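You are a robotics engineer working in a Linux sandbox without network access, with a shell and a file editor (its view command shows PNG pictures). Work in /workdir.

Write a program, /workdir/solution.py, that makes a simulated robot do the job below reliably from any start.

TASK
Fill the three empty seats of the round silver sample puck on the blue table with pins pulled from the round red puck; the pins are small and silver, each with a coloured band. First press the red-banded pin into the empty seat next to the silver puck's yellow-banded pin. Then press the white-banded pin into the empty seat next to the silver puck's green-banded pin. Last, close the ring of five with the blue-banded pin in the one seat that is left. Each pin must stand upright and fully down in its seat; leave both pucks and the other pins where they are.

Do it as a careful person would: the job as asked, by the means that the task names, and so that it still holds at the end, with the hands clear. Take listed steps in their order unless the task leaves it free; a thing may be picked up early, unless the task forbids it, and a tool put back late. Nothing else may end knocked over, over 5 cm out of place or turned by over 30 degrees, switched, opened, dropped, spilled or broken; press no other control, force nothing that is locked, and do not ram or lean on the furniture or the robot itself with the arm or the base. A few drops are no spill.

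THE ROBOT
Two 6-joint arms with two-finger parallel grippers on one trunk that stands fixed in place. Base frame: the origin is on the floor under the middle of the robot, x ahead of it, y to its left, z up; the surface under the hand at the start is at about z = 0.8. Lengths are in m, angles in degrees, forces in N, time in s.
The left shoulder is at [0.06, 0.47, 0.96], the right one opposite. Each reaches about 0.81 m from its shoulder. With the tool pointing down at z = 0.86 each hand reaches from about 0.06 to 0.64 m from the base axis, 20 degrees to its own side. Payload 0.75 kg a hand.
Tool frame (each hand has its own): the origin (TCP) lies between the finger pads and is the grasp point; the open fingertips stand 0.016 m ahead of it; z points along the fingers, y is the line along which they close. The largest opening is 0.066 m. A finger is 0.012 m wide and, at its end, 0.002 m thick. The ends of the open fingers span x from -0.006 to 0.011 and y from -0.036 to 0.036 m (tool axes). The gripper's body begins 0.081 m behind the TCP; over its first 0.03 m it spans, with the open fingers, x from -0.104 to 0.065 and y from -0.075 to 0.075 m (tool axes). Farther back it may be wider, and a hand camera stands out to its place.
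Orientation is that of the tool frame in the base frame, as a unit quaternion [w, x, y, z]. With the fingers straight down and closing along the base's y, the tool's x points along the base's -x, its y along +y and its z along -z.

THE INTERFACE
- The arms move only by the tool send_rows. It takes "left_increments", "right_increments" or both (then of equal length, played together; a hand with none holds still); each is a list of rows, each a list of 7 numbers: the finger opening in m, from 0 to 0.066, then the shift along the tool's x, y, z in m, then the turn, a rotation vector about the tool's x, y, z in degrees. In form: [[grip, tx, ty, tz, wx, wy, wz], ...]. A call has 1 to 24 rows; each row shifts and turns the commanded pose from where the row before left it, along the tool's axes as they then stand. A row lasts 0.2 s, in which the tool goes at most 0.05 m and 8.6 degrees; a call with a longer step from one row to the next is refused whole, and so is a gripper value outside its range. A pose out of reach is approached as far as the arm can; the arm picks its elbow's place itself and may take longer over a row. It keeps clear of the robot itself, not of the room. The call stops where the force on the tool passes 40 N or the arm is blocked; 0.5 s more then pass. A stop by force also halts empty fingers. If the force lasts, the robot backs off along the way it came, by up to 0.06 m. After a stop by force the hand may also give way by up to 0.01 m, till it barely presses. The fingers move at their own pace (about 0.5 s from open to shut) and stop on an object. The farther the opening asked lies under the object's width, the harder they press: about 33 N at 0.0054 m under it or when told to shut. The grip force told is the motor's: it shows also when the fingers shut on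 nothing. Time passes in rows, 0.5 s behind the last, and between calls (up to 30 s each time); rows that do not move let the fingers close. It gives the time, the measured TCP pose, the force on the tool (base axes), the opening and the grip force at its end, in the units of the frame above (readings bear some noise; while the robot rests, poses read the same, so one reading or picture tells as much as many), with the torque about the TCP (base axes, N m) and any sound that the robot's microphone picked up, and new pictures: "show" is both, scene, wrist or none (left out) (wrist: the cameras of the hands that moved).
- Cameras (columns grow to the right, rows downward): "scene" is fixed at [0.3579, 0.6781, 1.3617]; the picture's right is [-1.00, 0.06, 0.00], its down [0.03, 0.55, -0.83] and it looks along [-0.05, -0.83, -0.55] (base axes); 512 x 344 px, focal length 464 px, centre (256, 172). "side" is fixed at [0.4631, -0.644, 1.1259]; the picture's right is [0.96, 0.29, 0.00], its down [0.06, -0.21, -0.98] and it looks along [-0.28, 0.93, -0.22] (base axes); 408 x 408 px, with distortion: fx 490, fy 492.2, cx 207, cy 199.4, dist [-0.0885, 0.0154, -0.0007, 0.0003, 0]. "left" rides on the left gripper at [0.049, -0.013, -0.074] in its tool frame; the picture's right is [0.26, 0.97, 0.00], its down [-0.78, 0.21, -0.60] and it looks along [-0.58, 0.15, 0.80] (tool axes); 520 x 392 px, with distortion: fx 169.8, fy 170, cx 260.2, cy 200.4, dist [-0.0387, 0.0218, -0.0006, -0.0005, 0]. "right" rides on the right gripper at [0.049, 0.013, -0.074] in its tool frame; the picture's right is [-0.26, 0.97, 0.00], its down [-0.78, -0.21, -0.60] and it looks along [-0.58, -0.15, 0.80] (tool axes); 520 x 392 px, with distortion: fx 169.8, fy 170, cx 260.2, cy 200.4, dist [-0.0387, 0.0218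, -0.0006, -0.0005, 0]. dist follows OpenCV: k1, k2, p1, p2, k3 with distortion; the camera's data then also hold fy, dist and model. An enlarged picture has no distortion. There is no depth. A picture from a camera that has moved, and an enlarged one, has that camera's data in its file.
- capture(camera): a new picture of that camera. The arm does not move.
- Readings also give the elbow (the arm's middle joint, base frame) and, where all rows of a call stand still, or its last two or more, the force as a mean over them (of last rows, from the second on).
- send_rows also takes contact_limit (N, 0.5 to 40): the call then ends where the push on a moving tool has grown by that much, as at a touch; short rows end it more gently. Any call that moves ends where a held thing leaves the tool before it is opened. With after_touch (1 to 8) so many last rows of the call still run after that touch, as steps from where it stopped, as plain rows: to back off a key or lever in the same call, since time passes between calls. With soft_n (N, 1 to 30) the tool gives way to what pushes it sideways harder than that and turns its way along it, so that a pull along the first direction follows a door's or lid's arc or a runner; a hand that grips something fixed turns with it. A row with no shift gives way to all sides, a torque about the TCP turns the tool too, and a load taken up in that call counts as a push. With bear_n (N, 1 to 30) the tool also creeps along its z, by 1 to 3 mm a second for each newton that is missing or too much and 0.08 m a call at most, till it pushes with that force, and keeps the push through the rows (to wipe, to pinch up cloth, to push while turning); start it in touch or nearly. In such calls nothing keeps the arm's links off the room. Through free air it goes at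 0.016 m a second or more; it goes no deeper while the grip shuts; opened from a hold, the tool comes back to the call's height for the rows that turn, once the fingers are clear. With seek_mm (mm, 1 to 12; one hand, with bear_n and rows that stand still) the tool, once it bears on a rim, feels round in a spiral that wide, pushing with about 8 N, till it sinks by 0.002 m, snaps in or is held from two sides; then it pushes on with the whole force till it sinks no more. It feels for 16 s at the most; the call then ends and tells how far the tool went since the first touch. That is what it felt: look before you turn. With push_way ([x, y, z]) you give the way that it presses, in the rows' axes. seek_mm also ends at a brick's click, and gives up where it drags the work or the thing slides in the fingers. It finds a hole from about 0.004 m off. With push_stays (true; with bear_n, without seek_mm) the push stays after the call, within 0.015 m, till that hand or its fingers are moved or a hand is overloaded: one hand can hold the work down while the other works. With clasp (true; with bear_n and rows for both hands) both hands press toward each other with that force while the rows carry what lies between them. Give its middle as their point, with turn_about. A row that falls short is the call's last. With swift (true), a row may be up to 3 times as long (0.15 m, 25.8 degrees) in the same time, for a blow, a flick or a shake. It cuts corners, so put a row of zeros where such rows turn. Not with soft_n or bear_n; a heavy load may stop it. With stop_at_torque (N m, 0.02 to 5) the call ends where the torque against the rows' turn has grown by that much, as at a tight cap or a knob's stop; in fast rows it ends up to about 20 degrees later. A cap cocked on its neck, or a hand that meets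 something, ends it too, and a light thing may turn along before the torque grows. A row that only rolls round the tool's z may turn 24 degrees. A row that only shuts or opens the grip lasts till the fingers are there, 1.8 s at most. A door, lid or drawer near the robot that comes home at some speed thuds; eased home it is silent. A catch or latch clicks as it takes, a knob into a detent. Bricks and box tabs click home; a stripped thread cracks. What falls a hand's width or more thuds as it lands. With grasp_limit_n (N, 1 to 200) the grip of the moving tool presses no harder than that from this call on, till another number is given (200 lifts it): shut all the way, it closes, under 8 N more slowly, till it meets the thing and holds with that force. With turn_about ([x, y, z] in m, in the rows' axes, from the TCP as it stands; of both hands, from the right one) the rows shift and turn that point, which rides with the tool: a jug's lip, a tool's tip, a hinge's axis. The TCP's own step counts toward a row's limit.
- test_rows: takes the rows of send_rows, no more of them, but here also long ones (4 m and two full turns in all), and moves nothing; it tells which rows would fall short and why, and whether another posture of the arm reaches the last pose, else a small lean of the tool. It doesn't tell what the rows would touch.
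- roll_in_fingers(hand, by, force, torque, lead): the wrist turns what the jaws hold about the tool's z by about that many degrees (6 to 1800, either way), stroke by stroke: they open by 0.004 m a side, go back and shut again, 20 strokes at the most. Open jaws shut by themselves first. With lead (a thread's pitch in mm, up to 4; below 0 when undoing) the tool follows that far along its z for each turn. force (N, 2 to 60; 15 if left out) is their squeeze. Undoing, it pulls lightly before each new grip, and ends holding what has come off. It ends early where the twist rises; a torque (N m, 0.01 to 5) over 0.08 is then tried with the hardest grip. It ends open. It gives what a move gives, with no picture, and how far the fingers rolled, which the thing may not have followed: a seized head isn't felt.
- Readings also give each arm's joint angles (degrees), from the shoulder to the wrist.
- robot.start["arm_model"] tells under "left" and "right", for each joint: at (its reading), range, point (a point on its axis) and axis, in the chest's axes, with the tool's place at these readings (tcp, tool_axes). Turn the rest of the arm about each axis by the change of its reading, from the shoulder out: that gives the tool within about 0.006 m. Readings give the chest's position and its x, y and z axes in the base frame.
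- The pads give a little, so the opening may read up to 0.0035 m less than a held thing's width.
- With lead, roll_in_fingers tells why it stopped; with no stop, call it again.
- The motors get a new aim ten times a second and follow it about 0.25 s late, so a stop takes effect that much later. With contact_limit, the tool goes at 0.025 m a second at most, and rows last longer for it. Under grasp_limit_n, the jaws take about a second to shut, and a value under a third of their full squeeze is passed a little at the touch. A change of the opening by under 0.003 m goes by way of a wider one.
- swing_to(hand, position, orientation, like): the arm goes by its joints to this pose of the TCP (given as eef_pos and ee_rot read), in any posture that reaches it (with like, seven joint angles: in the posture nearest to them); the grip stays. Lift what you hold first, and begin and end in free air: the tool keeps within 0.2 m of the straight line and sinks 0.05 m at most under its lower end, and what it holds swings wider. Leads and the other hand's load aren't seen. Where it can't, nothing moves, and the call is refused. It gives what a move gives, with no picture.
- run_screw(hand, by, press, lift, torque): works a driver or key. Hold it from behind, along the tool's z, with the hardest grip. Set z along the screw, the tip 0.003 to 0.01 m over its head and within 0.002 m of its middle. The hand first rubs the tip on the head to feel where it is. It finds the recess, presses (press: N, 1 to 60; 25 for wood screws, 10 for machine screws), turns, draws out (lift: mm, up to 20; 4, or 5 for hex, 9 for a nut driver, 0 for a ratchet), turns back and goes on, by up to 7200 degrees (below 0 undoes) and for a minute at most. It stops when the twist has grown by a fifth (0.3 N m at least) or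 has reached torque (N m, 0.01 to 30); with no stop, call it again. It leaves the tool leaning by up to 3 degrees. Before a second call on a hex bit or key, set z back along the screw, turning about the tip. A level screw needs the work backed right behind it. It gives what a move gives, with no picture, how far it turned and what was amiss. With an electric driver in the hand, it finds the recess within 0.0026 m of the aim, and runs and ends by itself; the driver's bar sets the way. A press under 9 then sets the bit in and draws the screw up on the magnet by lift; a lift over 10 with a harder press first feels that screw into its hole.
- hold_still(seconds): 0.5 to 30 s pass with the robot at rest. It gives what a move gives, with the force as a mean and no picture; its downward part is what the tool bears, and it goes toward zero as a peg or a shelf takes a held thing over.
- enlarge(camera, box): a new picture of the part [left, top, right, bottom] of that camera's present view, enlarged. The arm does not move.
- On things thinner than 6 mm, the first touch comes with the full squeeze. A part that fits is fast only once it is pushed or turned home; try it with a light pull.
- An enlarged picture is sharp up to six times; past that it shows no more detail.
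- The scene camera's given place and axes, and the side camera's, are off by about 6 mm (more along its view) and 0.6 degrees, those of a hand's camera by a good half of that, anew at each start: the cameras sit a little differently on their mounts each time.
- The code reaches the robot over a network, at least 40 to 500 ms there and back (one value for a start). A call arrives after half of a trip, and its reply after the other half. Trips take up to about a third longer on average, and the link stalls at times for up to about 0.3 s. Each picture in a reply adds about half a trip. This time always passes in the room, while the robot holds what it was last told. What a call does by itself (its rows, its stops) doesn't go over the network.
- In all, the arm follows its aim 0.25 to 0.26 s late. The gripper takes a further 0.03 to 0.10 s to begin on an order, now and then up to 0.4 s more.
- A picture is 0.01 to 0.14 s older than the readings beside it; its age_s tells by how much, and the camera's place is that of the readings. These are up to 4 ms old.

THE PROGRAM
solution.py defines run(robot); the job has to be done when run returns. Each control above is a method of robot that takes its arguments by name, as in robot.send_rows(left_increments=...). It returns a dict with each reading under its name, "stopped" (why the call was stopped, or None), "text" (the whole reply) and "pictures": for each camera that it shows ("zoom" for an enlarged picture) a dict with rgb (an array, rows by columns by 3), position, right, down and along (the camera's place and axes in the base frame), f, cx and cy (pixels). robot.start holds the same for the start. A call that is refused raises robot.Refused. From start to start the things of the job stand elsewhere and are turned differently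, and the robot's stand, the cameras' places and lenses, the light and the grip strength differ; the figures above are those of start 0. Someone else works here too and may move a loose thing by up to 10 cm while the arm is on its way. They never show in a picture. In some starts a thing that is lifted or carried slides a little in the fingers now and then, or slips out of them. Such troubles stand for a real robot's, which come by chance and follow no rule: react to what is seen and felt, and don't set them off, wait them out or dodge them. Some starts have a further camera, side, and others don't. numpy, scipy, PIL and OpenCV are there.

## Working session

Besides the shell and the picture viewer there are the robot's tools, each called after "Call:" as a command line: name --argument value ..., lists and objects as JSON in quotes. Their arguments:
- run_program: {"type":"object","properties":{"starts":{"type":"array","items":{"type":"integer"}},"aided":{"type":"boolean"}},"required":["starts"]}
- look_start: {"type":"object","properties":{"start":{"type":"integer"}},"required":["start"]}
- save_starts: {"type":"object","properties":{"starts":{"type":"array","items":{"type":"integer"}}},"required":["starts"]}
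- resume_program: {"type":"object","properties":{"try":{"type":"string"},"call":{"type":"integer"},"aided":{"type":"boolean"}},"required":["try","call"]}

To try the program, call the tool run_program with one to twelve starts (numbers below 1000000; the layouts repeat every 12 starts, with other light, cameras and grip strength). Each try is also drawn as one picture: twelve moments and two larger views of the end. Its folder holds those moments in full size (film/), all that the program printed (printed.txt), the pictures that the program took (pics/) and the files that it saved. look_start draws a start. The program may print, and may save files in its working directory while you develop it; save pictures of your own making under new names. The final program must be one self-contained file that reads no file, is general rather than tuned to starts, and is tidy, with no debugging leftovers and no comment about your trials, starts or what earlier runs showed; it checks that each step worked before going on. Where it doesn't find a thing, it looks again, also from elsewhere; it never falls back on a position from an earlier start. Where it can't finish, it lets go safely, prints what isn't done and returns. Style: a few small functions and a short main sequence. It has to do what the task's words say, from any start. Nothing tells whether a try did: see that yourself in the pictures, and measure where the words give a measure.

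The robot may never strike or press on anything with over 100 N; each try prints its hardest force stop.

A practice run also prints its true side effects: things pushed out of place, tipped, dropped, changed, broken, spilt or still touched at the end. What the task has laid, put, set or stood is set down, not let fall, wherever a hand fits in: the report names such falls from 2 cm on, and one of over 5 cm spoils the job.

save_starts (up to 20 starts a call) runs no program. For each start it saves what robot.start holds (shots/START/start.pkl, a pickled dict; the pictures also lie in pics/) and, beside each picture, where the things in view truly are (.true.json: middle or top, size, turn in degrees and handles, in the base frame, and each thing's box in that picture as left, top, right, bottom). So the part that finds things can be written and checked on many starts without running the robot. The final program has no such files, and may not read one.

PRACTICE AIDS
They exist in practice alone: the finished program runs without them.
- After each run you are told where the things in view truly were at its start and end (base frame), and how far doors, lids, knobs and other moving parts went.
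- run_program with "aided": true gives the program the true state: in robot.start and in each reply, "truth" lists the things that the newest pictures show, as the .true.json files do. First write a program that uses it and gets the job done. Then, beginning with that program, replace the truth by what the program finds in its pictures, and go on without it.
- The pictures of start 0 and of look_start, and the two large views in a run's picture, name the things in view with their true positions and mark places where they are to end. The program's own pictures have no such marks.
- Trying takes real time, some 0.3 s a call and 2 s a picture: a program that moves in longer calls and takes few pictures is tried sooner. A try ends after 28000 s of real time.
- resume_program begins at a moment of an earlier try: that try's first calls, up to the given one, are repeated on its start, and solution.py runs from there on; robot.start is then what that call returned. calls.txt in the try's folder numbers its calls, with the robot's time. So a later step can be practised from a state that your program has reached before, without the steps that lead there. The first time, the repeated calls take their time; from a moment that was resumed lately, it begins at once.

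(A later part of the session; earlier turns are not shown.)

Call:
run_program --starts '[0,2,3,5,6,8,9,10,11,16]' --aided true

```text
start 0: the program ran to its end; ended at 57 s after 19 calls; force stops 0; side effects: none; picture: runs/013_start0/film.png
truly, at the start (base frame, m): red sample pin middle [0.37, -0.071, 0.831], turned -90.0 degrees; seat of the silver sample puck top [0.456, 0.213, 0.822], turned -90.0 degrees; white sample pin middle [0.35, -0.056, 0.831], turned -90.0 degrees; seat of the silver sample puck top [0.424, 0.19, 0.822], turned -90.0 degrees; blue sample pin middle [0.39, -0.056, 0.831], turned -90.0 degrees; seat of the silver sample puck top [0.432, 0.213, 0.822], turned -90.0 degrees; yellow sample pin middle [0.358, -0.033, 0.831], turned -90.0 degrees; green sample pin middle [0.382, -0.033, 0.831], turned -90.0 degrees; red sample puck middle [0.37, -0.05, 0.812], turned -90.0 degrees; green sample pin middle [0.444, 0.175, 0.831], turned -90.0 degrees; yellow sample pin middle [0.464, 0.19, 0.831], turned -90.0 degrees; silver sample puck middle [0.444, 0.196, 0.812], turned -90.0 degrees; tool head middle [0.655, -0.204, 0.825], turned 147.0 degrees
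truly, at the end (base frame, m): red sample pin middle [0.37, -0.071, 0.831], turned -90.0 degrees; seat of the silver sample puck top [0.456, 0.213, 0.822], turned -90.0 degrees; white sample pin middle [0.35, -0.056, 0.831], turned -90.0 degrees; seat of the silver sample puck top [0.424, 0.19, 0.822], turned -90.0 degrees; blue sample pin middle [0.39, -0.056, 0.831], turned -90.0 degrees; seat of the silver sample puck top [0.432, 0.213, 0.822], turned -90.0 degrees; red sample puck middle [0.37, -0.05, 0.812], turned -90.0 degrees; green sample pin middle [0.382, -0.033, 0.831], turned -90.0 degrees; yellow sample pin middle [0.358, -0.033, 0.831], turned -90.0 degrees; green sample pin middle [0.444, 0.175, 0.831], turned -90.0 degrees; yellow sample pin middle [0.464, 0.19, 0.831], turned -90.0 degrees; silver sample puck middle [0.444, 0.196, 0.812], turned -90.0 degrees; tool head middle [0.655, -0.204, 0.825], turned 147.0 degrees; x-ray lamp middle [0.614, -0.5, 0.885], turned -90.0 degrees; right shutter lamp middle [0.599, -0.576, 0.885], turned -90.0 degrees; scan button middle [0.788, -0.1, 0.863], slid to -0.0 (shut 0.0, open 0.003)
truly, parts that move: yellow cable tag turns from -70 (shut) to 70 (open) degrees: 0 at the start, 0 to 0 on the way, 0 at the end; x-ray start button slides from 0 (shut) to 3 (open) mm: -0 at the start, -0 to -0 on the way, -0 at the end; x-ray off button slides from 0 (shut) to 3 (open) mm: -0 at the start, -0 to -0 on the way, -0 at the end; left shutter button slides from 0 (shut) to 3 (open) mm: -0 at the start, -0 to -0 on the way, -0 at the end; table top drawer slides from 0 (shut) to 340 (open) mm: 0 at the start, 0 to 0 on the way, 0 at the end; scan button slides from 0 (shut) to 3 (open) mm: -0 at the start, -0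 to -0 on the way, -0 at the end
EXC TypeError: can't multiply sequence by non-int of type 'numpy.bool'

start 2: the program ran to its end; ended at 50 s after 19 calls; force stops 0; side effects: none; picture: runs/013_start2/film.png
truly, at the start (base frame, m): red sample pin middle [0.385, -0.163, 0.831], turned -90.0 degrees; seat of the silver sample puck top [0.401, 0.146, 0.822], turned -127.0 degrees; white sample pin middle [0.365, -0.149, 0.831], turned -90.0 degrees; seat of the silver sample puck top [0.361, 0.147, 0.822], turned -127.0 degrees; blue sample pin middle [0.405, -0.149, 0.831], turned -90.0 degrees; seat of the silver sample puck top [0.381, 0.161, 0.822], turned -127.0 degrees; yellow sample pin middle [0.373, -0.125, 0.831], turned -90.0 degrees; green sample pin middle [0.397, -0.125, 0.831], turned -90.0 degrees; red sample puck middle [0.385, -0.142, 0.812], turned -90.0 degrees; green sample pin middle [0.368, 0.123, 0.831], turned -127.0 degrees; yellow sample pin middle [0.393, 0.123, 0.831], turned -127.0 degrees; silver sample puck middle [0.381, 0.14, 0.812], turned -127.0 degrees; tool head middle [0.605, -0.254, 0.825], turned 147.0 degrees; scan button middle [0.738, -0.15, 0.863], slid to -0.0 (shut 0.0, open 0.003); right shutter button middle [0.738, -0.06, 0.863], slid to -0.0 (shut 0.0, open 0.003)
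truly, at the end (base frame, m): red sample pin middle [0.385, -0.163, 0.831], turned -90.0 degrees; seat of the silver sample puck top [0.401, 0.146, 0.822], turned -127.0 degrees; white sample pin middle [0.365, -0.149, 0.831], turned -90.0 degrees; seat of the silver sample puck top [0.361, 0.147, 0.822], turned -127.0 degrees; blue sample pin middle [0.405, -0.149, 0.831], turned -90.0 degrees; seat of the silver sample puck top [0.381, 0.161, 0.822], turned -127.0 degrees; red sample puck middle [0.385, -0.142, 0.812], turned -90.0 degrees; green sample pin middle [0.397, -0.125, 0.831], turned -90.0 degrees; yellow sample pin middle [0.373, -0.125, 0.831], turned -90.0 degrees; tool head middle [0.605, -0.254, 0.825], turned 147.0 degrees; yellow sample pin middle [0.393, 0.123, 0.831], turned -127.0 degrees; green sample pin middle [0.368, 0.123, 0.831], turned -127.0 degrees; silver sample puck middle [0.381, 0.14, 0.812], turned -127.0 degrees; scan button middle [0.738, -0.15, 0.863], slid to -0.0 (shut 0.0, open 0.003); left shutter lamp middle [0.602, -0.473, 0.885], turned -90.0 degrees; left shutter button middle [0.738, 0.03, 0.863], slid to -0.0 (shut 0.0, open 0.003)
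truly, parts that move: scan button slides from 0 (shut) to 3 (open) mm: -0 at the start, -0 to -0 on the way, -0 at the end; right shutter button slides from 0 (shut) to 3 (open) mm: -0 at the start, -0 to -0 on the way, -0 at the end; x-ray off button slides from 0 (shut) to 3 (open) mm: -0 at the start, -0 to -0 on the way, -0 at the end; left shutter button slides from 0 (shut) to 3 (open) mm: -0 at the start, -0 to -0 on the way, -0 at the end; x-ray start button slides from 0 (shut) to 3 (open) mm: -0 at the start, -0 to -0 on the way, -0 at the end; table top drawer slides from 0 (shut) to 340 (open) mm: 0 at the start, 0 to 0 on the way, 0 at the end
EXC TypeError: can't multiply sequence by non-int of type 'numpy.bool'

start 3: the program ran to its end; ended at 49 s after 19 calls; force stops 0; side effects: none; picture: runs/013_start3/film.png
truly, at the start (base frame, m): red sample pin middle [0.385, -0.32, 0.831], turned -90.0 degrees; seat of the silver sample puck top [0.532, -0.059, 0.822], turned -94.0 degrees; white sample pin middle [0.365, -0.306, 0.831], turned -90.0 degrees; seat of the silver sample puck top [0.498, -0.08, 0.822], turned -94.0 degrees; blue sample pin middle [0.405, -0.306, 0.831], turned -90.0 degrees; seat of the silver sample puck top [0.507, -0.057, 0.822], turned -94.0 degrees; yellow sample pin middle [0.373, -0.282, 0.831], turned -90.0 degrees; green sample pin middle [0.397, -0.282, 0.831], turned -90.0 degrees; red sample puck middle [0.385, -0.299, 0.812], turned -90.0 degrees; green sample pin middle [0.516, -0.096, 0.831], turned -94.0 degrees; silver sample puck middle [0.518, -0.075, 0.812], turned -94.0 degrees; yellow sample pin middle [0.537, -0.083, 0.831], turned -94.0 degrees; spray bottle trigger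 middle [0.397, 0.054, 0.661], turned to -0.0 degrees (shut 0.0, open 20.0); tool head middle [0.605, -0.304, 0.825], turned 147.0 degrees; left shutter lamp middle [0.602, -0.523, 0.885], turned -90.0 degrees; x-ray lamp middle [0.563, -0.6, 0.885], turned -90.0 degrees
truly, at the end (base frame, m): red sample pin middle [0.385, -0.32, 0.831], turned -90.0 degrees; seat of the silver sample puck top [0.532, -0.059, 0.822], turned -94.0 degrees; white sample pin middle [0.365, -0.306, 0.831], turned -90.0 degrees; seat of the silver sample puck top [0.498, -0.08, 0.822], turned -94.0 degrees; blue sample pin middle [0.405, -0.306, 0.831], turned -90.0 degrees; seat of the silver sample puck top [0.507, -0.057, 0.822], turned -94.0 degrees; red sample puck middle [0.385, -0.299, 0.812], turned -90.0 degrees; green sample pin middle [0.397, -0.282, 0.831], turned -90.0 degrees; yellow sample pin middle [0.373, -0.282, 0.831], turned -90.0 degrees; tool head middle [0.605, -0.304, 0.825], turned 147.0 degrees; green sample pin middle [0.516, -0.096, 0.831], turned -94.0 degrees; silver sample puck middle [0.518, -0.075, 0.812], turned -94.0 degrees; yellow sample pin middle [0.537, -0.083, 0.831], turned -94.0 degrees; left shutter lamp middle [0.602, -0.523, 0.885], turned -90.0 degrees; x-ray lamp middle [0.563, -0.6, 0.885], turned -90.0 degrees; lamp lead middle [0.638, -0.581, 0.809]
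truly, parts that move: spray bottle trigger turns from 0 (shut) to 20 (open) degrees: -0 at the start, -0 to -0 on the way, -0 at the end; left mirror knob turns from -150 (shut) to 150 (open) degrees: 0 at the start, 0 to 0 on the way, 0 at the end; right shutter button slides from 0 (shut) to 3 (open) mm: -0 at the start, -0 to -0 on the way, -0 at the end; left shutter button slides from 0 (shut) to 3 (open) mm: -0 at the start, -0 to -0 on the way, -0 at the end; scan button slides from 0 (shut) to 3 (open) mm: -0 at the start, -0 to -0 on the way, -0 at the end; x-ray off button slides from 0 (shut) to 3 (open) mm: -0 at the start, -0 to -0 on the way, -0 at the end
EXC TypeError: can't multiply sequence by non-int of type 'numpy.bool'

start 5: the program ran to its end; ended at 48 s after 19 calls; force stops 0; side effects: none; picture: runs/013_start5/film.png
truly, at the start (base frame, m): red sample pin middle [0.485, 0.033, 0.831], turned -90.0 degrees; seat of the silver sample puck top [0.483, 0.245, 0.822], turned 100.0 degrees; white sample pin middle [0.465, 0.047, 0.831], turned -90.0 degrees; seat of the silver sample puck top [0.511, 0.274, 0.822], turned 100.0 degrees; blue sample pin middle [0.505, 0.047, 0.831], turned -90.0 degrees; seat of the silver sample puck top [0.507, 0.249, 0.822], turned 100.0 degrees; yellow sample pin middle [0.471, 0.267, 0.831], turned 100.0 degrees; green sample pin middle [0.489, 0.285, 0.831], turned 100.0 degrees; right shutter lamp middle [0.649, -0.626, 0.885], turned -90.0 degrees; silver sample puck middle [0.492, 0.264, 0.812], turned 100.0 degrees; x-ray lamp middle [0.663, -0.55, 0.885], turned -90.0 degrees; spot lamp lead middle [0.649, -0.741, 0.883]; round disc middle [0.479, -0.968, 1.023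], turned -90.0 degrees; ring lid middle [0.479, -0.968, 1.005], turned -90.0 degrees; small spot lamp middle [0.698, -0.766, 0.943], turned -90.0 degrees; yellow sample pin middle [0.473, 0.071, 0.831], turned -90.0 degrees
truly, at the end (base frame, m): red sample pin middle [0.485, 0.033, 0.831], turned -90.0 degrees; seat of the silver sample puck top [0.483, 0.245, 0.822], turned 100.0 degrees; white sample pin middle [0.465, 0.047, 0.831], turned -90.0 degrees; seat of the silver sample puck top [0.511, 0.274, 0.822], turned 100.0 degrees; blue sample pin middle [0.505, 0.047, 0.831], turned -90.0 degrees; seat of the silver sample puck top [0.507, 0.249, 0.822], turned 100.0 degrees; red sample puck middle [0.485, 0.054, 0.812], turned -90.0 degrees; green sample pin middle [0.497, 0.071, 0.831], turned -90.0 degrees; yellow sample pin middle [0.473, 0.071, 0.831], turned -90.0 degrees; silver sample puck middle [0.492, 0.264, 0.812], turned 100.0 degrees; yellow sample pin middle [0.471, 0.267, 0.831], turned 100.0 degrees; green sample pin middle [0.489, 0.285, 0.831], turned 100.0 degrees; spray bottle middle [0.51, 0.07, 0.571], turned -70.0 degrees; tool head middle [0.705, -0.254, 0.825], turned 147.0 degrees; left shutter button middle [0.838, 0.03, 0.863], slid to -0.0 (shut 0.0, open 0.003); right shutter button middle [0.838, -0.06, 0.863], slid to -0.0 (shut 0.0, open 0.003)
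truly, parts that move: table top drawer slides from 0 (shut) to 340 (open) mm: 0 at the start, 0 to 0 on the way, 0 at the end; x-ray start button slides from 0 (shut) to 3 (open) mm: -0 at the start, -0 to -0 on the way, -0 at the end; right shutter button slides from 0 (shut) to 3 (open) mm: -0 at the start, -0 to -0 on the way, -0 at the end; scan button slides from 0 (shut) to 3 (open) mm: -0 at the start, -0 to -0 on the way, -0 at the end; left shutter button slides from 0 (shut) to 3 (open) mm: -0 at the start, -0 to -0 on the way, -0 at the end
EXC TypeError: can't multiply sequence by non-int of type 'numpy.bool'

start 6: the program ran to its end; ended at 47 s after 19 calls; force stops 0; side effects: none; picture: runs/013_start6/film.png
truly, at the start (base frame, m): red sample pin middle [0.385, -0.207, 0.831], turned -90.0 degrees; seat of the silver sample puck top [0.415, -0.028, 0.822], turned 81.0 degrees; white sample pin middle [0.365, -0.193, 0.831], turned -90.0 degrees; seat of the silver sample puck top [0.451, -0.01, 0.822], turned 81.0 degrees; blue sample pin middle [0.405, -0.193, 0.831], turned -90.0 degrees; seat of the silver sample puck top [0.44, -0.032, 0.822], turned 81.0 degrees; yellow sample pin middle [0.411, -0.004, 0.831], turned 81.0 degrees; green sample pin middle [0.433, 0.008, 0.831], turned 81.0 degrees; silver sample puck middle [0.43, -0.013, 0.812], turned 81.0 degrees; yellow sample pin middle [0.373, -0.169, 0.831], turned -90.0 degrees; green sample pin middle [0.397, -0.169, 0.831], turned -90.0 degrees; red sample puck middle [0.385, -0.186, 0.812], turned -90.0 degrees; tool head middle [0.605, -0.304, 0.825], turned 147.0 degrees; left shutter lamp middle [0.602, -0.523, 0.885], turned -90.0 degrees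; x-ray off button middle [0.738, 0.07, 0.863], slid to -0.0 (shut 0.0, open 0.003); left shutter button middle [0.738, -0.02, 0.863], slid to -0.0 (shut 0.0, open 0.003)
truly, at the end (base frame, m): red sample pin middle [0.385, -0.207, 0.831], turned -90.0 degrees; seat of the silver sample puck top [0.415, -0.028, 0.822], turned 81.0 degrees; white sample pin middle [0.365, -0.193, 0.831], turned -90.0 degrees; seat of the silver sample puck top [0.451, -0.01, 0.822], turned 81.0 degrees; blue sample pin middle [0.405, -0.193, 0.831], turned -90.0 degrees; seat of the silver sample puck top [0.44, -0.032, 0.822], turned 81.0 degrees; green sample pin middle [0.397, -0.169, 0.831], turned -90.0 degrees; red sample puck middle [0.385, -0.186, 0.812], turned -90.0 degrees; yellow sample pin middle [0.373, -0.169, 0.831], turned -90.0 degrees; silver sample puck middle [0.43, -0.013, 0.812], turned 81.0 degrees; yellow sample pin middle [0.411, -0.004, 0.831], turned 81.0 degrees; green sample pin middle [0.433, 0.008, 0.831], turned 81.0 degrees; tool head middle [0.605, -0.304, 0.825], turned 147.0 degrees; scan button middle [0.738, -0.2, 0.863], slid to -0.0 (shut 0.0, open 0.003); right shutter button middle [0.738, -0.11, 0.863], slid to -0.0 (shut 0.0, open 0.003); left shutter lamp middle [0.602, -0.523, 0.885], turned -90.0 degrees
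truly, parts that move: x-ray off button slides from 0 (shut) to 3 (open) mm: -0 at the start, -0 to -0 on the way, -0 at the end; left shutter button slides from 0 (shut) to 3 (open) mm: -0 at the start, -0 to -0 on the way, -0 at the end; scan button slides from 0 (shut) to 3 (open) mm: -0 at the start, -0 to -0 on the way, -0 at the end; right shutter button slides from 0 (shut) to 3 (open) mm: -0 at the start, -0 to -0 on the way, -0 at the end
EXC TypeError: can't multiply sequence by non-int of type 'numpy.bool'

start 8: the program ran to its end; ended at 52 s after 19 calls; force stops 0; side effects: none; picture: runs/013_start8/film.png
truly, at the start (base frame, m): red sample pin middle [0.485, -0.165, 0.831], turned -90.0 degrees; seat of the silver sample puck top [0.5, 0.045, 0.822], turned 66.0 degrees; white sample pin middle [0.465, -0.151, 0.831], turned -90.0 degrees; seat of the silver sample puck top [0.539, 0.054, 0.822], turned 66.0 degrees; blue sample pin middle [0.505, -0.151, 0.831], turned -90.0 degrees; seat of the silver sample puck top [0.523, 0.035, 0.822], turned 66.0 degrees; yellow sample pin middle [0.502, 0.07, 0.831], turned 66.0 degrees; green sample pin middle [0.526, 0.075, 0.831], turned 66.0 degrees; silver sample puck middle [0.518, 0.056, 0.812], turned 66.0 degrees; yellow sample pin middle [0.473, -0.127, 0.831], turned -90.0 degrees; green sample pin middle [0.497, -0.127, 0.831], turned -90.0 degrees; red sample puck middle [0.485, -0.144, 0.812], turned -90.0 degrees
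truly, at the end (base frame, m): red sample pin middle [0.485, -0.165, 0.831], turned -90.0 degrees; seat of the silver sample puck top [0.5, 0.045, 0.822], turned 66.0 degrees; white sample pin middle [0.465, -0.151, 0.831], turned -90.0 degrees; seat of the silver sample puck top [0.539, 0.054, 0.822], turned 66.0 degrees; blue sample pin middle [0.505, -0.151, 0.831], turned -90.0 degrees; seat of the silver sample puck top [0.523, 0.035, 0.822], turned 66.0 degrees; red sample puck middle [0.485, -0.144, 0.812], turned -90.0 degrees; green sample pin middle [0.497, -0.127, 0.831], turned -90.0 degrees; yellow sample pin middle [0.473, -0.127, 0.831], turned -90.0 degrees; tool head middle [0.705, -0.204, 0.825], turned 147.0 degrees; silver sample puck middle [0.518, 0.056, 0.812], turned 66.0 degrees; yellow sample pin middle [0.502, 0.07, 0.831], turned 66.0 degrees; green sample pin middle [0.526, 0.075, 0.831], turned 66.0 degrees; left shutter lamp middle [0.702, -0.423, 0.885], turned -90.0 degrees; scan button middle [0.838, -0.1, 0.863], slid to -0.0 (shut 0.0, open 0.003); x-ray lamp middle [0.663, -0.5, 0.885], turned -90.0 degrees
truly, parts that move: right shutter button slides from 0 (shut) to 3 (open) mm: -0 at the start, -0 to -0 on the way, -0 at the end; left shutter button slides from 0 (shut) to 3 (open) mm: -0 at the start, -0 to -0 on the way, -0 at the end; scan button slides from 0 (shut) to 3 (open) mm: -0 at the start, -0 to -0 on the way, -0 at the end; x-ray off button slides from 0 (shut) to 3 (open) mm: -0 at the start, -0 to -0 on the way, -0 at the end
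EXC TypeError: can't multiply sequence by non-int of type 'numpy.bool'

start 9: the program ran to its end; ended at 50 s after 19 calls; force stops 0; side effects: none; picture: runs/013_start9/film.png
truly, at the start (base frame, m): red sample pin middle [0.385, -0.301, 0.831], turned -90.0 degrees; seat of the silver sample puck top [0.451, -0.194, 0.822], turned -174.0 degrees; white sample pin middle [0.365, -0.286, 0.831], turned -90.0 degrees; seat of the silver sample puck top [0.424, -0.164, 0.822], turned -174.0 degrees; blue sample pin middle [0.405, -0.286, 0.831], turned -90.0 degrees; seat of the silver sample puck top [0.449, -0.169, 0.822], turned -174.0 degrees; green sample pin middle [0.412, -0.185, 0.831], turned -174.0 degrees; silver sample puck middle [0.433, -0.183, 0.812], turned -174.0 degrees; yellow sample pin middle [0.429, -0.204, 0.831], turned -174.0 degrees; yellow sample pin middle [0.373, -0.263, 0.831], turned -90.0 degrees; green sample pin middle [0.397, -0.263, 0.831], turned -90.0 degrees; red sample puck middle [0.385, -0.28, 0.812], turned -90.0 degrees; x-ray lamp middle [0.564, -0.55, 0.885], turned -90.0 degrees; left shutter lamp middle [0.602, -0.473, 0.885], turned -90.0 degrees; tool head middle [0.605, -0.254, 0.825], turned 147.0 degrees; right shutter lamp middle [0.549, -0.626, 0.885], turned -90.0 degrees
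truly, at the end (base frame, m): red sample pin middle [0.385, -0.301, 0.831], turned -90.0 degrees; seat of the silver sample puck top [0.451, -0.194, 0.822], turned -174.0 degrees; white sample pin middle [0.365, -0.286, 0.831], turned -90.0 degrees; seat of the silver sample puck top [0.424, -0.164, 0.822], turned -174.0 degrees; blue sample pin middle [0.405, -0.286, 0.831], turned -90.0 degrees; seat of the silver sample puck top [0.449, -0.169, 0.822], turned -174.0 degrees; red sample puck middle [0.385, -0.28, 0.812], turned -90.0 degrees; green sample pin middle [0.397, -0.263, 0.831], turned -90.0 degrees; yellow sample pin middle [0.373, -0.263, 0.831], turned -90.0 degrees; yellow sample pin middle [0.429, -0.204, 0.831], turned -174.0 degrees; green sample pin middle [0.412, -0.185, 0.831], turned -174.0 degrees; silver sample puck middle [0.433, -0.183, 0.812], turned -174.0 degrees; tool head middle [0.605, -0.254, 0.825], turned 147.0 degrees; left shutter lamp middle [0.602, -0.473, 0.885], turned -90.0 degrees; x-ray lamp middle [0.564, -0.55, 0.885], turned -90.0 degrees; lamp lead middle [0.638, -0.531, 0.809]
truly, parts that move: scan button slides from 0 (shut) to 3 (open) mm: -0 at the start, -0 to -0 on the way, -0 at the end; right shutter button slides from 0 (shut) to 3 (open) mm: -0 at the start, -0 to -0 on the way, -0 at the end
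EXC TypeError: can't multiply sequence by non-int of type 'numpy.bool'

start 10: the program ran to its end; ended at 48 s after 19 calls; force stops 0; side effects: none; picture: runs/013_start10/film.png
truly, at the start (base frame, m): red sample pin middle [0.457, -0.121, 0.831], turned -90.0 degrees; seat of the silver sample puck top [0.397, 0.057, 0.822], turned 126.0 degrees; white sample pin middle [0.437, -0.107, 0.831], turned -90.0 degrees; seat of the silver sample puck top [0.409, 0.095, 0.822], turned 126.0 degrees; blue sample pin middle [0.477, -0.107, 0.831], turned -90.0 degrees; seat of the silver sample puck top [0.417, 0.071, 0.822], turned 126.0 degrees; green sample pin middle [0.385, 0.095, 0.831], turned 126.0 degrees; yellow sample pin middle [0.377, 0.071, 0.831], turned 126.0 degrees; silver sample puck middle [0.397, 0.078, 0.812], turned 126.0 degrees; yellow sample pin middle [0.445, -0.083, 0.831], turned -90.0 degrees; green sample pin middle [0.469, -0.083, 0.831], turned -90.0 degrees; red sample puck middle [0.457, -0.1, 0.812], turned -90.0 degrees; tool head middle [0.605, -0.254, 0.825], turned 147.0 degrees; x-ray off button middle [0.738, 0.12, 0.863], slid to -0.0 (shut 0.0, open 0.003); x-ray start button middle [0.738, 0.21, 0.863], slid to -0.0 (shut 0.0, open 0.003); left shutter button middle [0.738, 0.03, 0.863], slid to -0.0 (shut 0.0, open 0.003)
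truly, at the end (base frame, m): red sample pin middle [0.457, -0.121, 0.831], turned -90.0 degrees; seat of the silver sample puck top [0.397, 0.057, 0.822], turned 126.0 degrees; white sample pin middle [0.437, -0.107, 0.831], turned -90.0 degrees; seat of the silver sample puck top [0.409, 0.095, 0.822], turned 126.0 degrees; blue sample pin middle [0.477, -0.107, 0.831], turned -90.0 degrees; seat of the silver sample puck top [0.417, 0.071, 0.822], turned 126.0 degrees; red sample puck middle [0.457, -0.1, 0.812], turned -90.0 degrees; green sample pin middle [0.469, -0.083, 0.831], turned -90.0 degrees; yellow sample pin middle [0.445, -0.083, 0.831], turned -90.0 degrees; tool head middle [0.605, -0.254, 0.825], turned 147.0 degrees; yellow sample pin middle [0.377, 0.071, 0.831], turned 126.0 degrees; silver sample puck middle [0.397, 0.078, 0.812], turned 126.0 degrees; green sample pin middle [0.385, 0.095, 0.831], turned 126.0 degrees; scan button middle [0.738, -0.15, 0.863], slid to -0.0 (shut 0.0, open 0.003); right shutter button middle [0.738, -0.06, 0.863], slid to -0.0 (shut 0.0, open 0.003); left shutter button middle [0.738, 0.03, 0.863], slid to -0.0 (shut 0.0, open 0.003)
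truly, parts that move: x-ray off button slides from 0 (shut) to 3 (open) mm: -0 at the start, -0 to -0 on the way, -0 at the end; x-ray start button slides from 0 (shut) to 3 (open) mm: -0 at the start, -0 to -0 on the way, -0 at the end; left shutter button slides from 0 (shut) to 3 (open) mm: -0 at the start, -0 to -0 on the way, -0 at the end; right shutter button slides from 0 (shut) to 3 (open) mm: -0 at the start, -0 to -0 on the way, -0 at the end; scan button slides from 0 (shut) to 3 (open) mm: -0 at the start, -0 to -0 on the way, -0 at the end
EXC TypeError: can't multiply sequence by non-int of type 'numpy.bool'

start 11: the program ran to its end; ended at 47 s after 19 calls; force stops 0; side effects: none; picture: runs/013_start11/film.png
truly, at the start (base frame, m): red sample pin middle [0.435, -0.001, 0.831], turned -90.0 degrees; seat of the silver sample puck top [0.443, 0.224, 0.822], turned 22.0 degrees; white sample pin middle [0.415, 0.014, 0.831], turned -90.0 degrees; seat of the silver sample puck top [0.477, 0.203, 0.822], turned 22.0 degrees; blue sample pin middle [0.455, 0.014, 0.831], turned -90.0 degrees; seat of the silver sample puck top [0.452, 0.201, 0.822], turned 22.0 degrees; yellow sample pin middle [0.423, 0.037, 0.831], turned -90.0 degrees; red sample puck middle [0.435, 0.02, 0.812], turned -90.0 degrees; green sample pin middle [0.447, 0.037, 0.831], turned -90.0 degrees; yellow sample pin middle [0.461, 0.24, 0.831], turned 22.0 degrees; green sample pin middle [0.482, 0.227, 0.831], turned 22.0 degrees; silver sample puck middle [0.463, 0.219, 0.812], turned 22.0 degrees; tool head middle [0.655, -0.204, 0.825], turned 147.0 degrees
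truly, at the end (base frame, m): red sample pin middle [0.435, -0.001, 0.831], turned -90.0 degrees; seat of the silver sample puck top [0.443, 0.224, 0.822], turned 22.0 degrees; white sample pin middle [0.415, 0.014, 0.831], turned -90.0 degrees; seat of the silver sample puck top [0.477, 0.203, 0.822], turned 22.0 degrees; blue sample pin middle [0.455, 0.014, 0.831], turned -90.0 degrees; seat of the silver sample puck top [0.452, 0.201, 0.822], turned 22.0 degrees; red sample puck middle [0.435, 0.02, 0.812], turned -90.0 degrees; green sample pin middle [0.447, 0.037, 0.831], turned -90.0 degrees; yellow sample pin middle [0.423, 0.037, 0.831], turned -90.0 degrees; silver sample puck middle [0.463, 0.219, 0.812], turned 22.0 degrees; green sample pin middle [0.482, 0.227, 0.831], turned 22.0 degrees; yellow sample pin middle [0.461, 0.24, 0.831], turned 22.0 degrees; tool head middle [0.655, -0.204, 0.825], turned 147.0 degrees; left shutter button middle [0.788, 0.08, 0.863], slid to -0.0 (shut 0.0, open 0.003); x-ray lamp middle [0.614, -0.5, 0.885], turned -90.0 degrees; x-ray off button middle [0.788, 0.17, 0.863], slid to -0.0 (shut 0.0, open 0.003)
truly, parts that move: yellow cable tag turns from -70 (shut) to 70 (open) degrees: 0 at the start, 0 to 0 on the way, 0 at the end; table top drawer slides from 0 (shut) to 340 (open) mm: 0 at the start, 0 to 0 on the way, 0 at the end; x-ray start button slides from 0 (shut) to 3 (open) mm: -0 at the start, -0 to -0 on the way, -0 at the end; x-ray off button slides from 0 (shut) to 3 (open) mm: -0 at the start, -0 to -0 on the way, -0 at the end; left shutter button slides from 0 (shut) to 3 (open) mm: -0 at the start, -0 to -0 on the way, -0 at the end; right shutter button slides from 0 (shut) to 3 (open)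 mm: -0 at the start, -0 to -0 on the way, -0 at the end; scan button slides from 0 (shut) to 3 (open) mm: -0 at the start, -0 to -0 on the way, -0 at the end
EXC TypeError: can't multiply sequence by non-int of type 'numpy.bool'

start 16: the program ran to its end; ended at 47 s after 19 calls; force stops 0; side effects: none; picture: runs/013_start16/film.png
truly, at the start (base frame, m): red sample pin middle [0.435, 0.046, 0.831], turned -90.0 degrees; seat of the silver sample puck top [0.4, 0.173, 0.822], turned 26.0 degrees; white sample pin middle [0.415, 0.06, 0.831], turned -90.0 degrees; seat of the silver sample puck top [0.436, 0.154, 0.822], turned 26.0 degrees; blue sample pin middle [0.455, 0.06, 0.831], turned -90.0 degrees; seat of the silver sample puck top [0.411, 0.15, 0.822], turned 26.0 degrees; yellow sample pin middle [0.423, 0.084, 0.831], turned -90.0 degrees; red sample puck middle [0.435, 0.067, 0.812], turned -90.0 degrees; green sample pin middle [0.447, 0.084, 0.831], turned -90.0 degrees; yellow sample pin middle [0.418, 0.19, 0.831], turned 26.0 degrees; green sample pin middle [0.44, 0.178, 0.831], turned 26.0 degrees; silver sample puck middle [0.421, 0.169, 0.812], turned 26.0 degrees; tool head middle [0.655, -0.254, 0.825], turned 147.0 degrees; table top drawer middle [0.486, 0.425, 0.646], slid to 0.0 (shut 0.0, open 0.34)
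truly, at the end (base frame, m): red sample pin middle [0.435, 0.046, 0.831], turned -90.0 degrees; seat of the silver sample puck top [0.4, 0.173, 0.822], turned 26.0 degrees; white sample pin middle [0.415, 0.06, 0.831], turned -90.0 degrees; seat of the silver sample puck top [0.436, 0.154, 0.822], turned 26.0 degrees; blue sample pin middle [0.455, 0.06, 0.831], turned -90.0 degrees; seat of the silver sample puck top [0.411, 0.15, 0.822], turned 26.0 degrees; red sample puck middle [0.435, 0.067, 0.812], turned -90.0 degrees; green sample pin middle [0.447, 0.084, 0.831], turned -90.0 degrees; yellow sample pin middle [0.423, 0.084, 0.831], turned -90.0 degrees; silver sample puck middle [0.421, 0.169, 0.812], turned 26.0 degrees; green sample pin middle [0.44, 0.178, 0.831], turned 26.0 degrees; yellow sample pin middle [0.418, 0.19, 0.831], turned 26.0 degrees; tool head middle [0.655, -0.254, 0.825], turned 147.0 degrees; left shutter button middle [0.788, 0.03, 0.863], slid to -0.0 (shut 0.0, open 0.003); x-ray off button middle [0.788, 0.12, 0.863], slid to -0.0 (shut 0.0, open 0.003); x-ray start button middle [0.788, 0.21, 0.863], slid to -0.0 (shut 0.0, open 0.003)
truly, parts that move: table top drawer slides from 0 (shut) to 340 (open) mm: 0 at the start, 0 to 0 on the way, 0 at the end; x-ray start button slides from 0 (shut) to 3 (open) mm: -0 at the start, -0 to -0 on the way, -0 at the end; x-ray off button slides from 0 (shut) to 3 (open) mm: -0 at the start, -0 to -0 on the way, -0 at the end; left shutter button slides from 0 (shut) to 3 (open) mm: -0 at the start, -0 to -0 on the way, -0 at the end; right shutter button slides from 0 (shut) to 3 (open) mm: -0 at the start, -0 to -0 on the way, -0 at the end
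EXC TypeError: can't multiply sequence by non-int of type 'numpy.bool'
```

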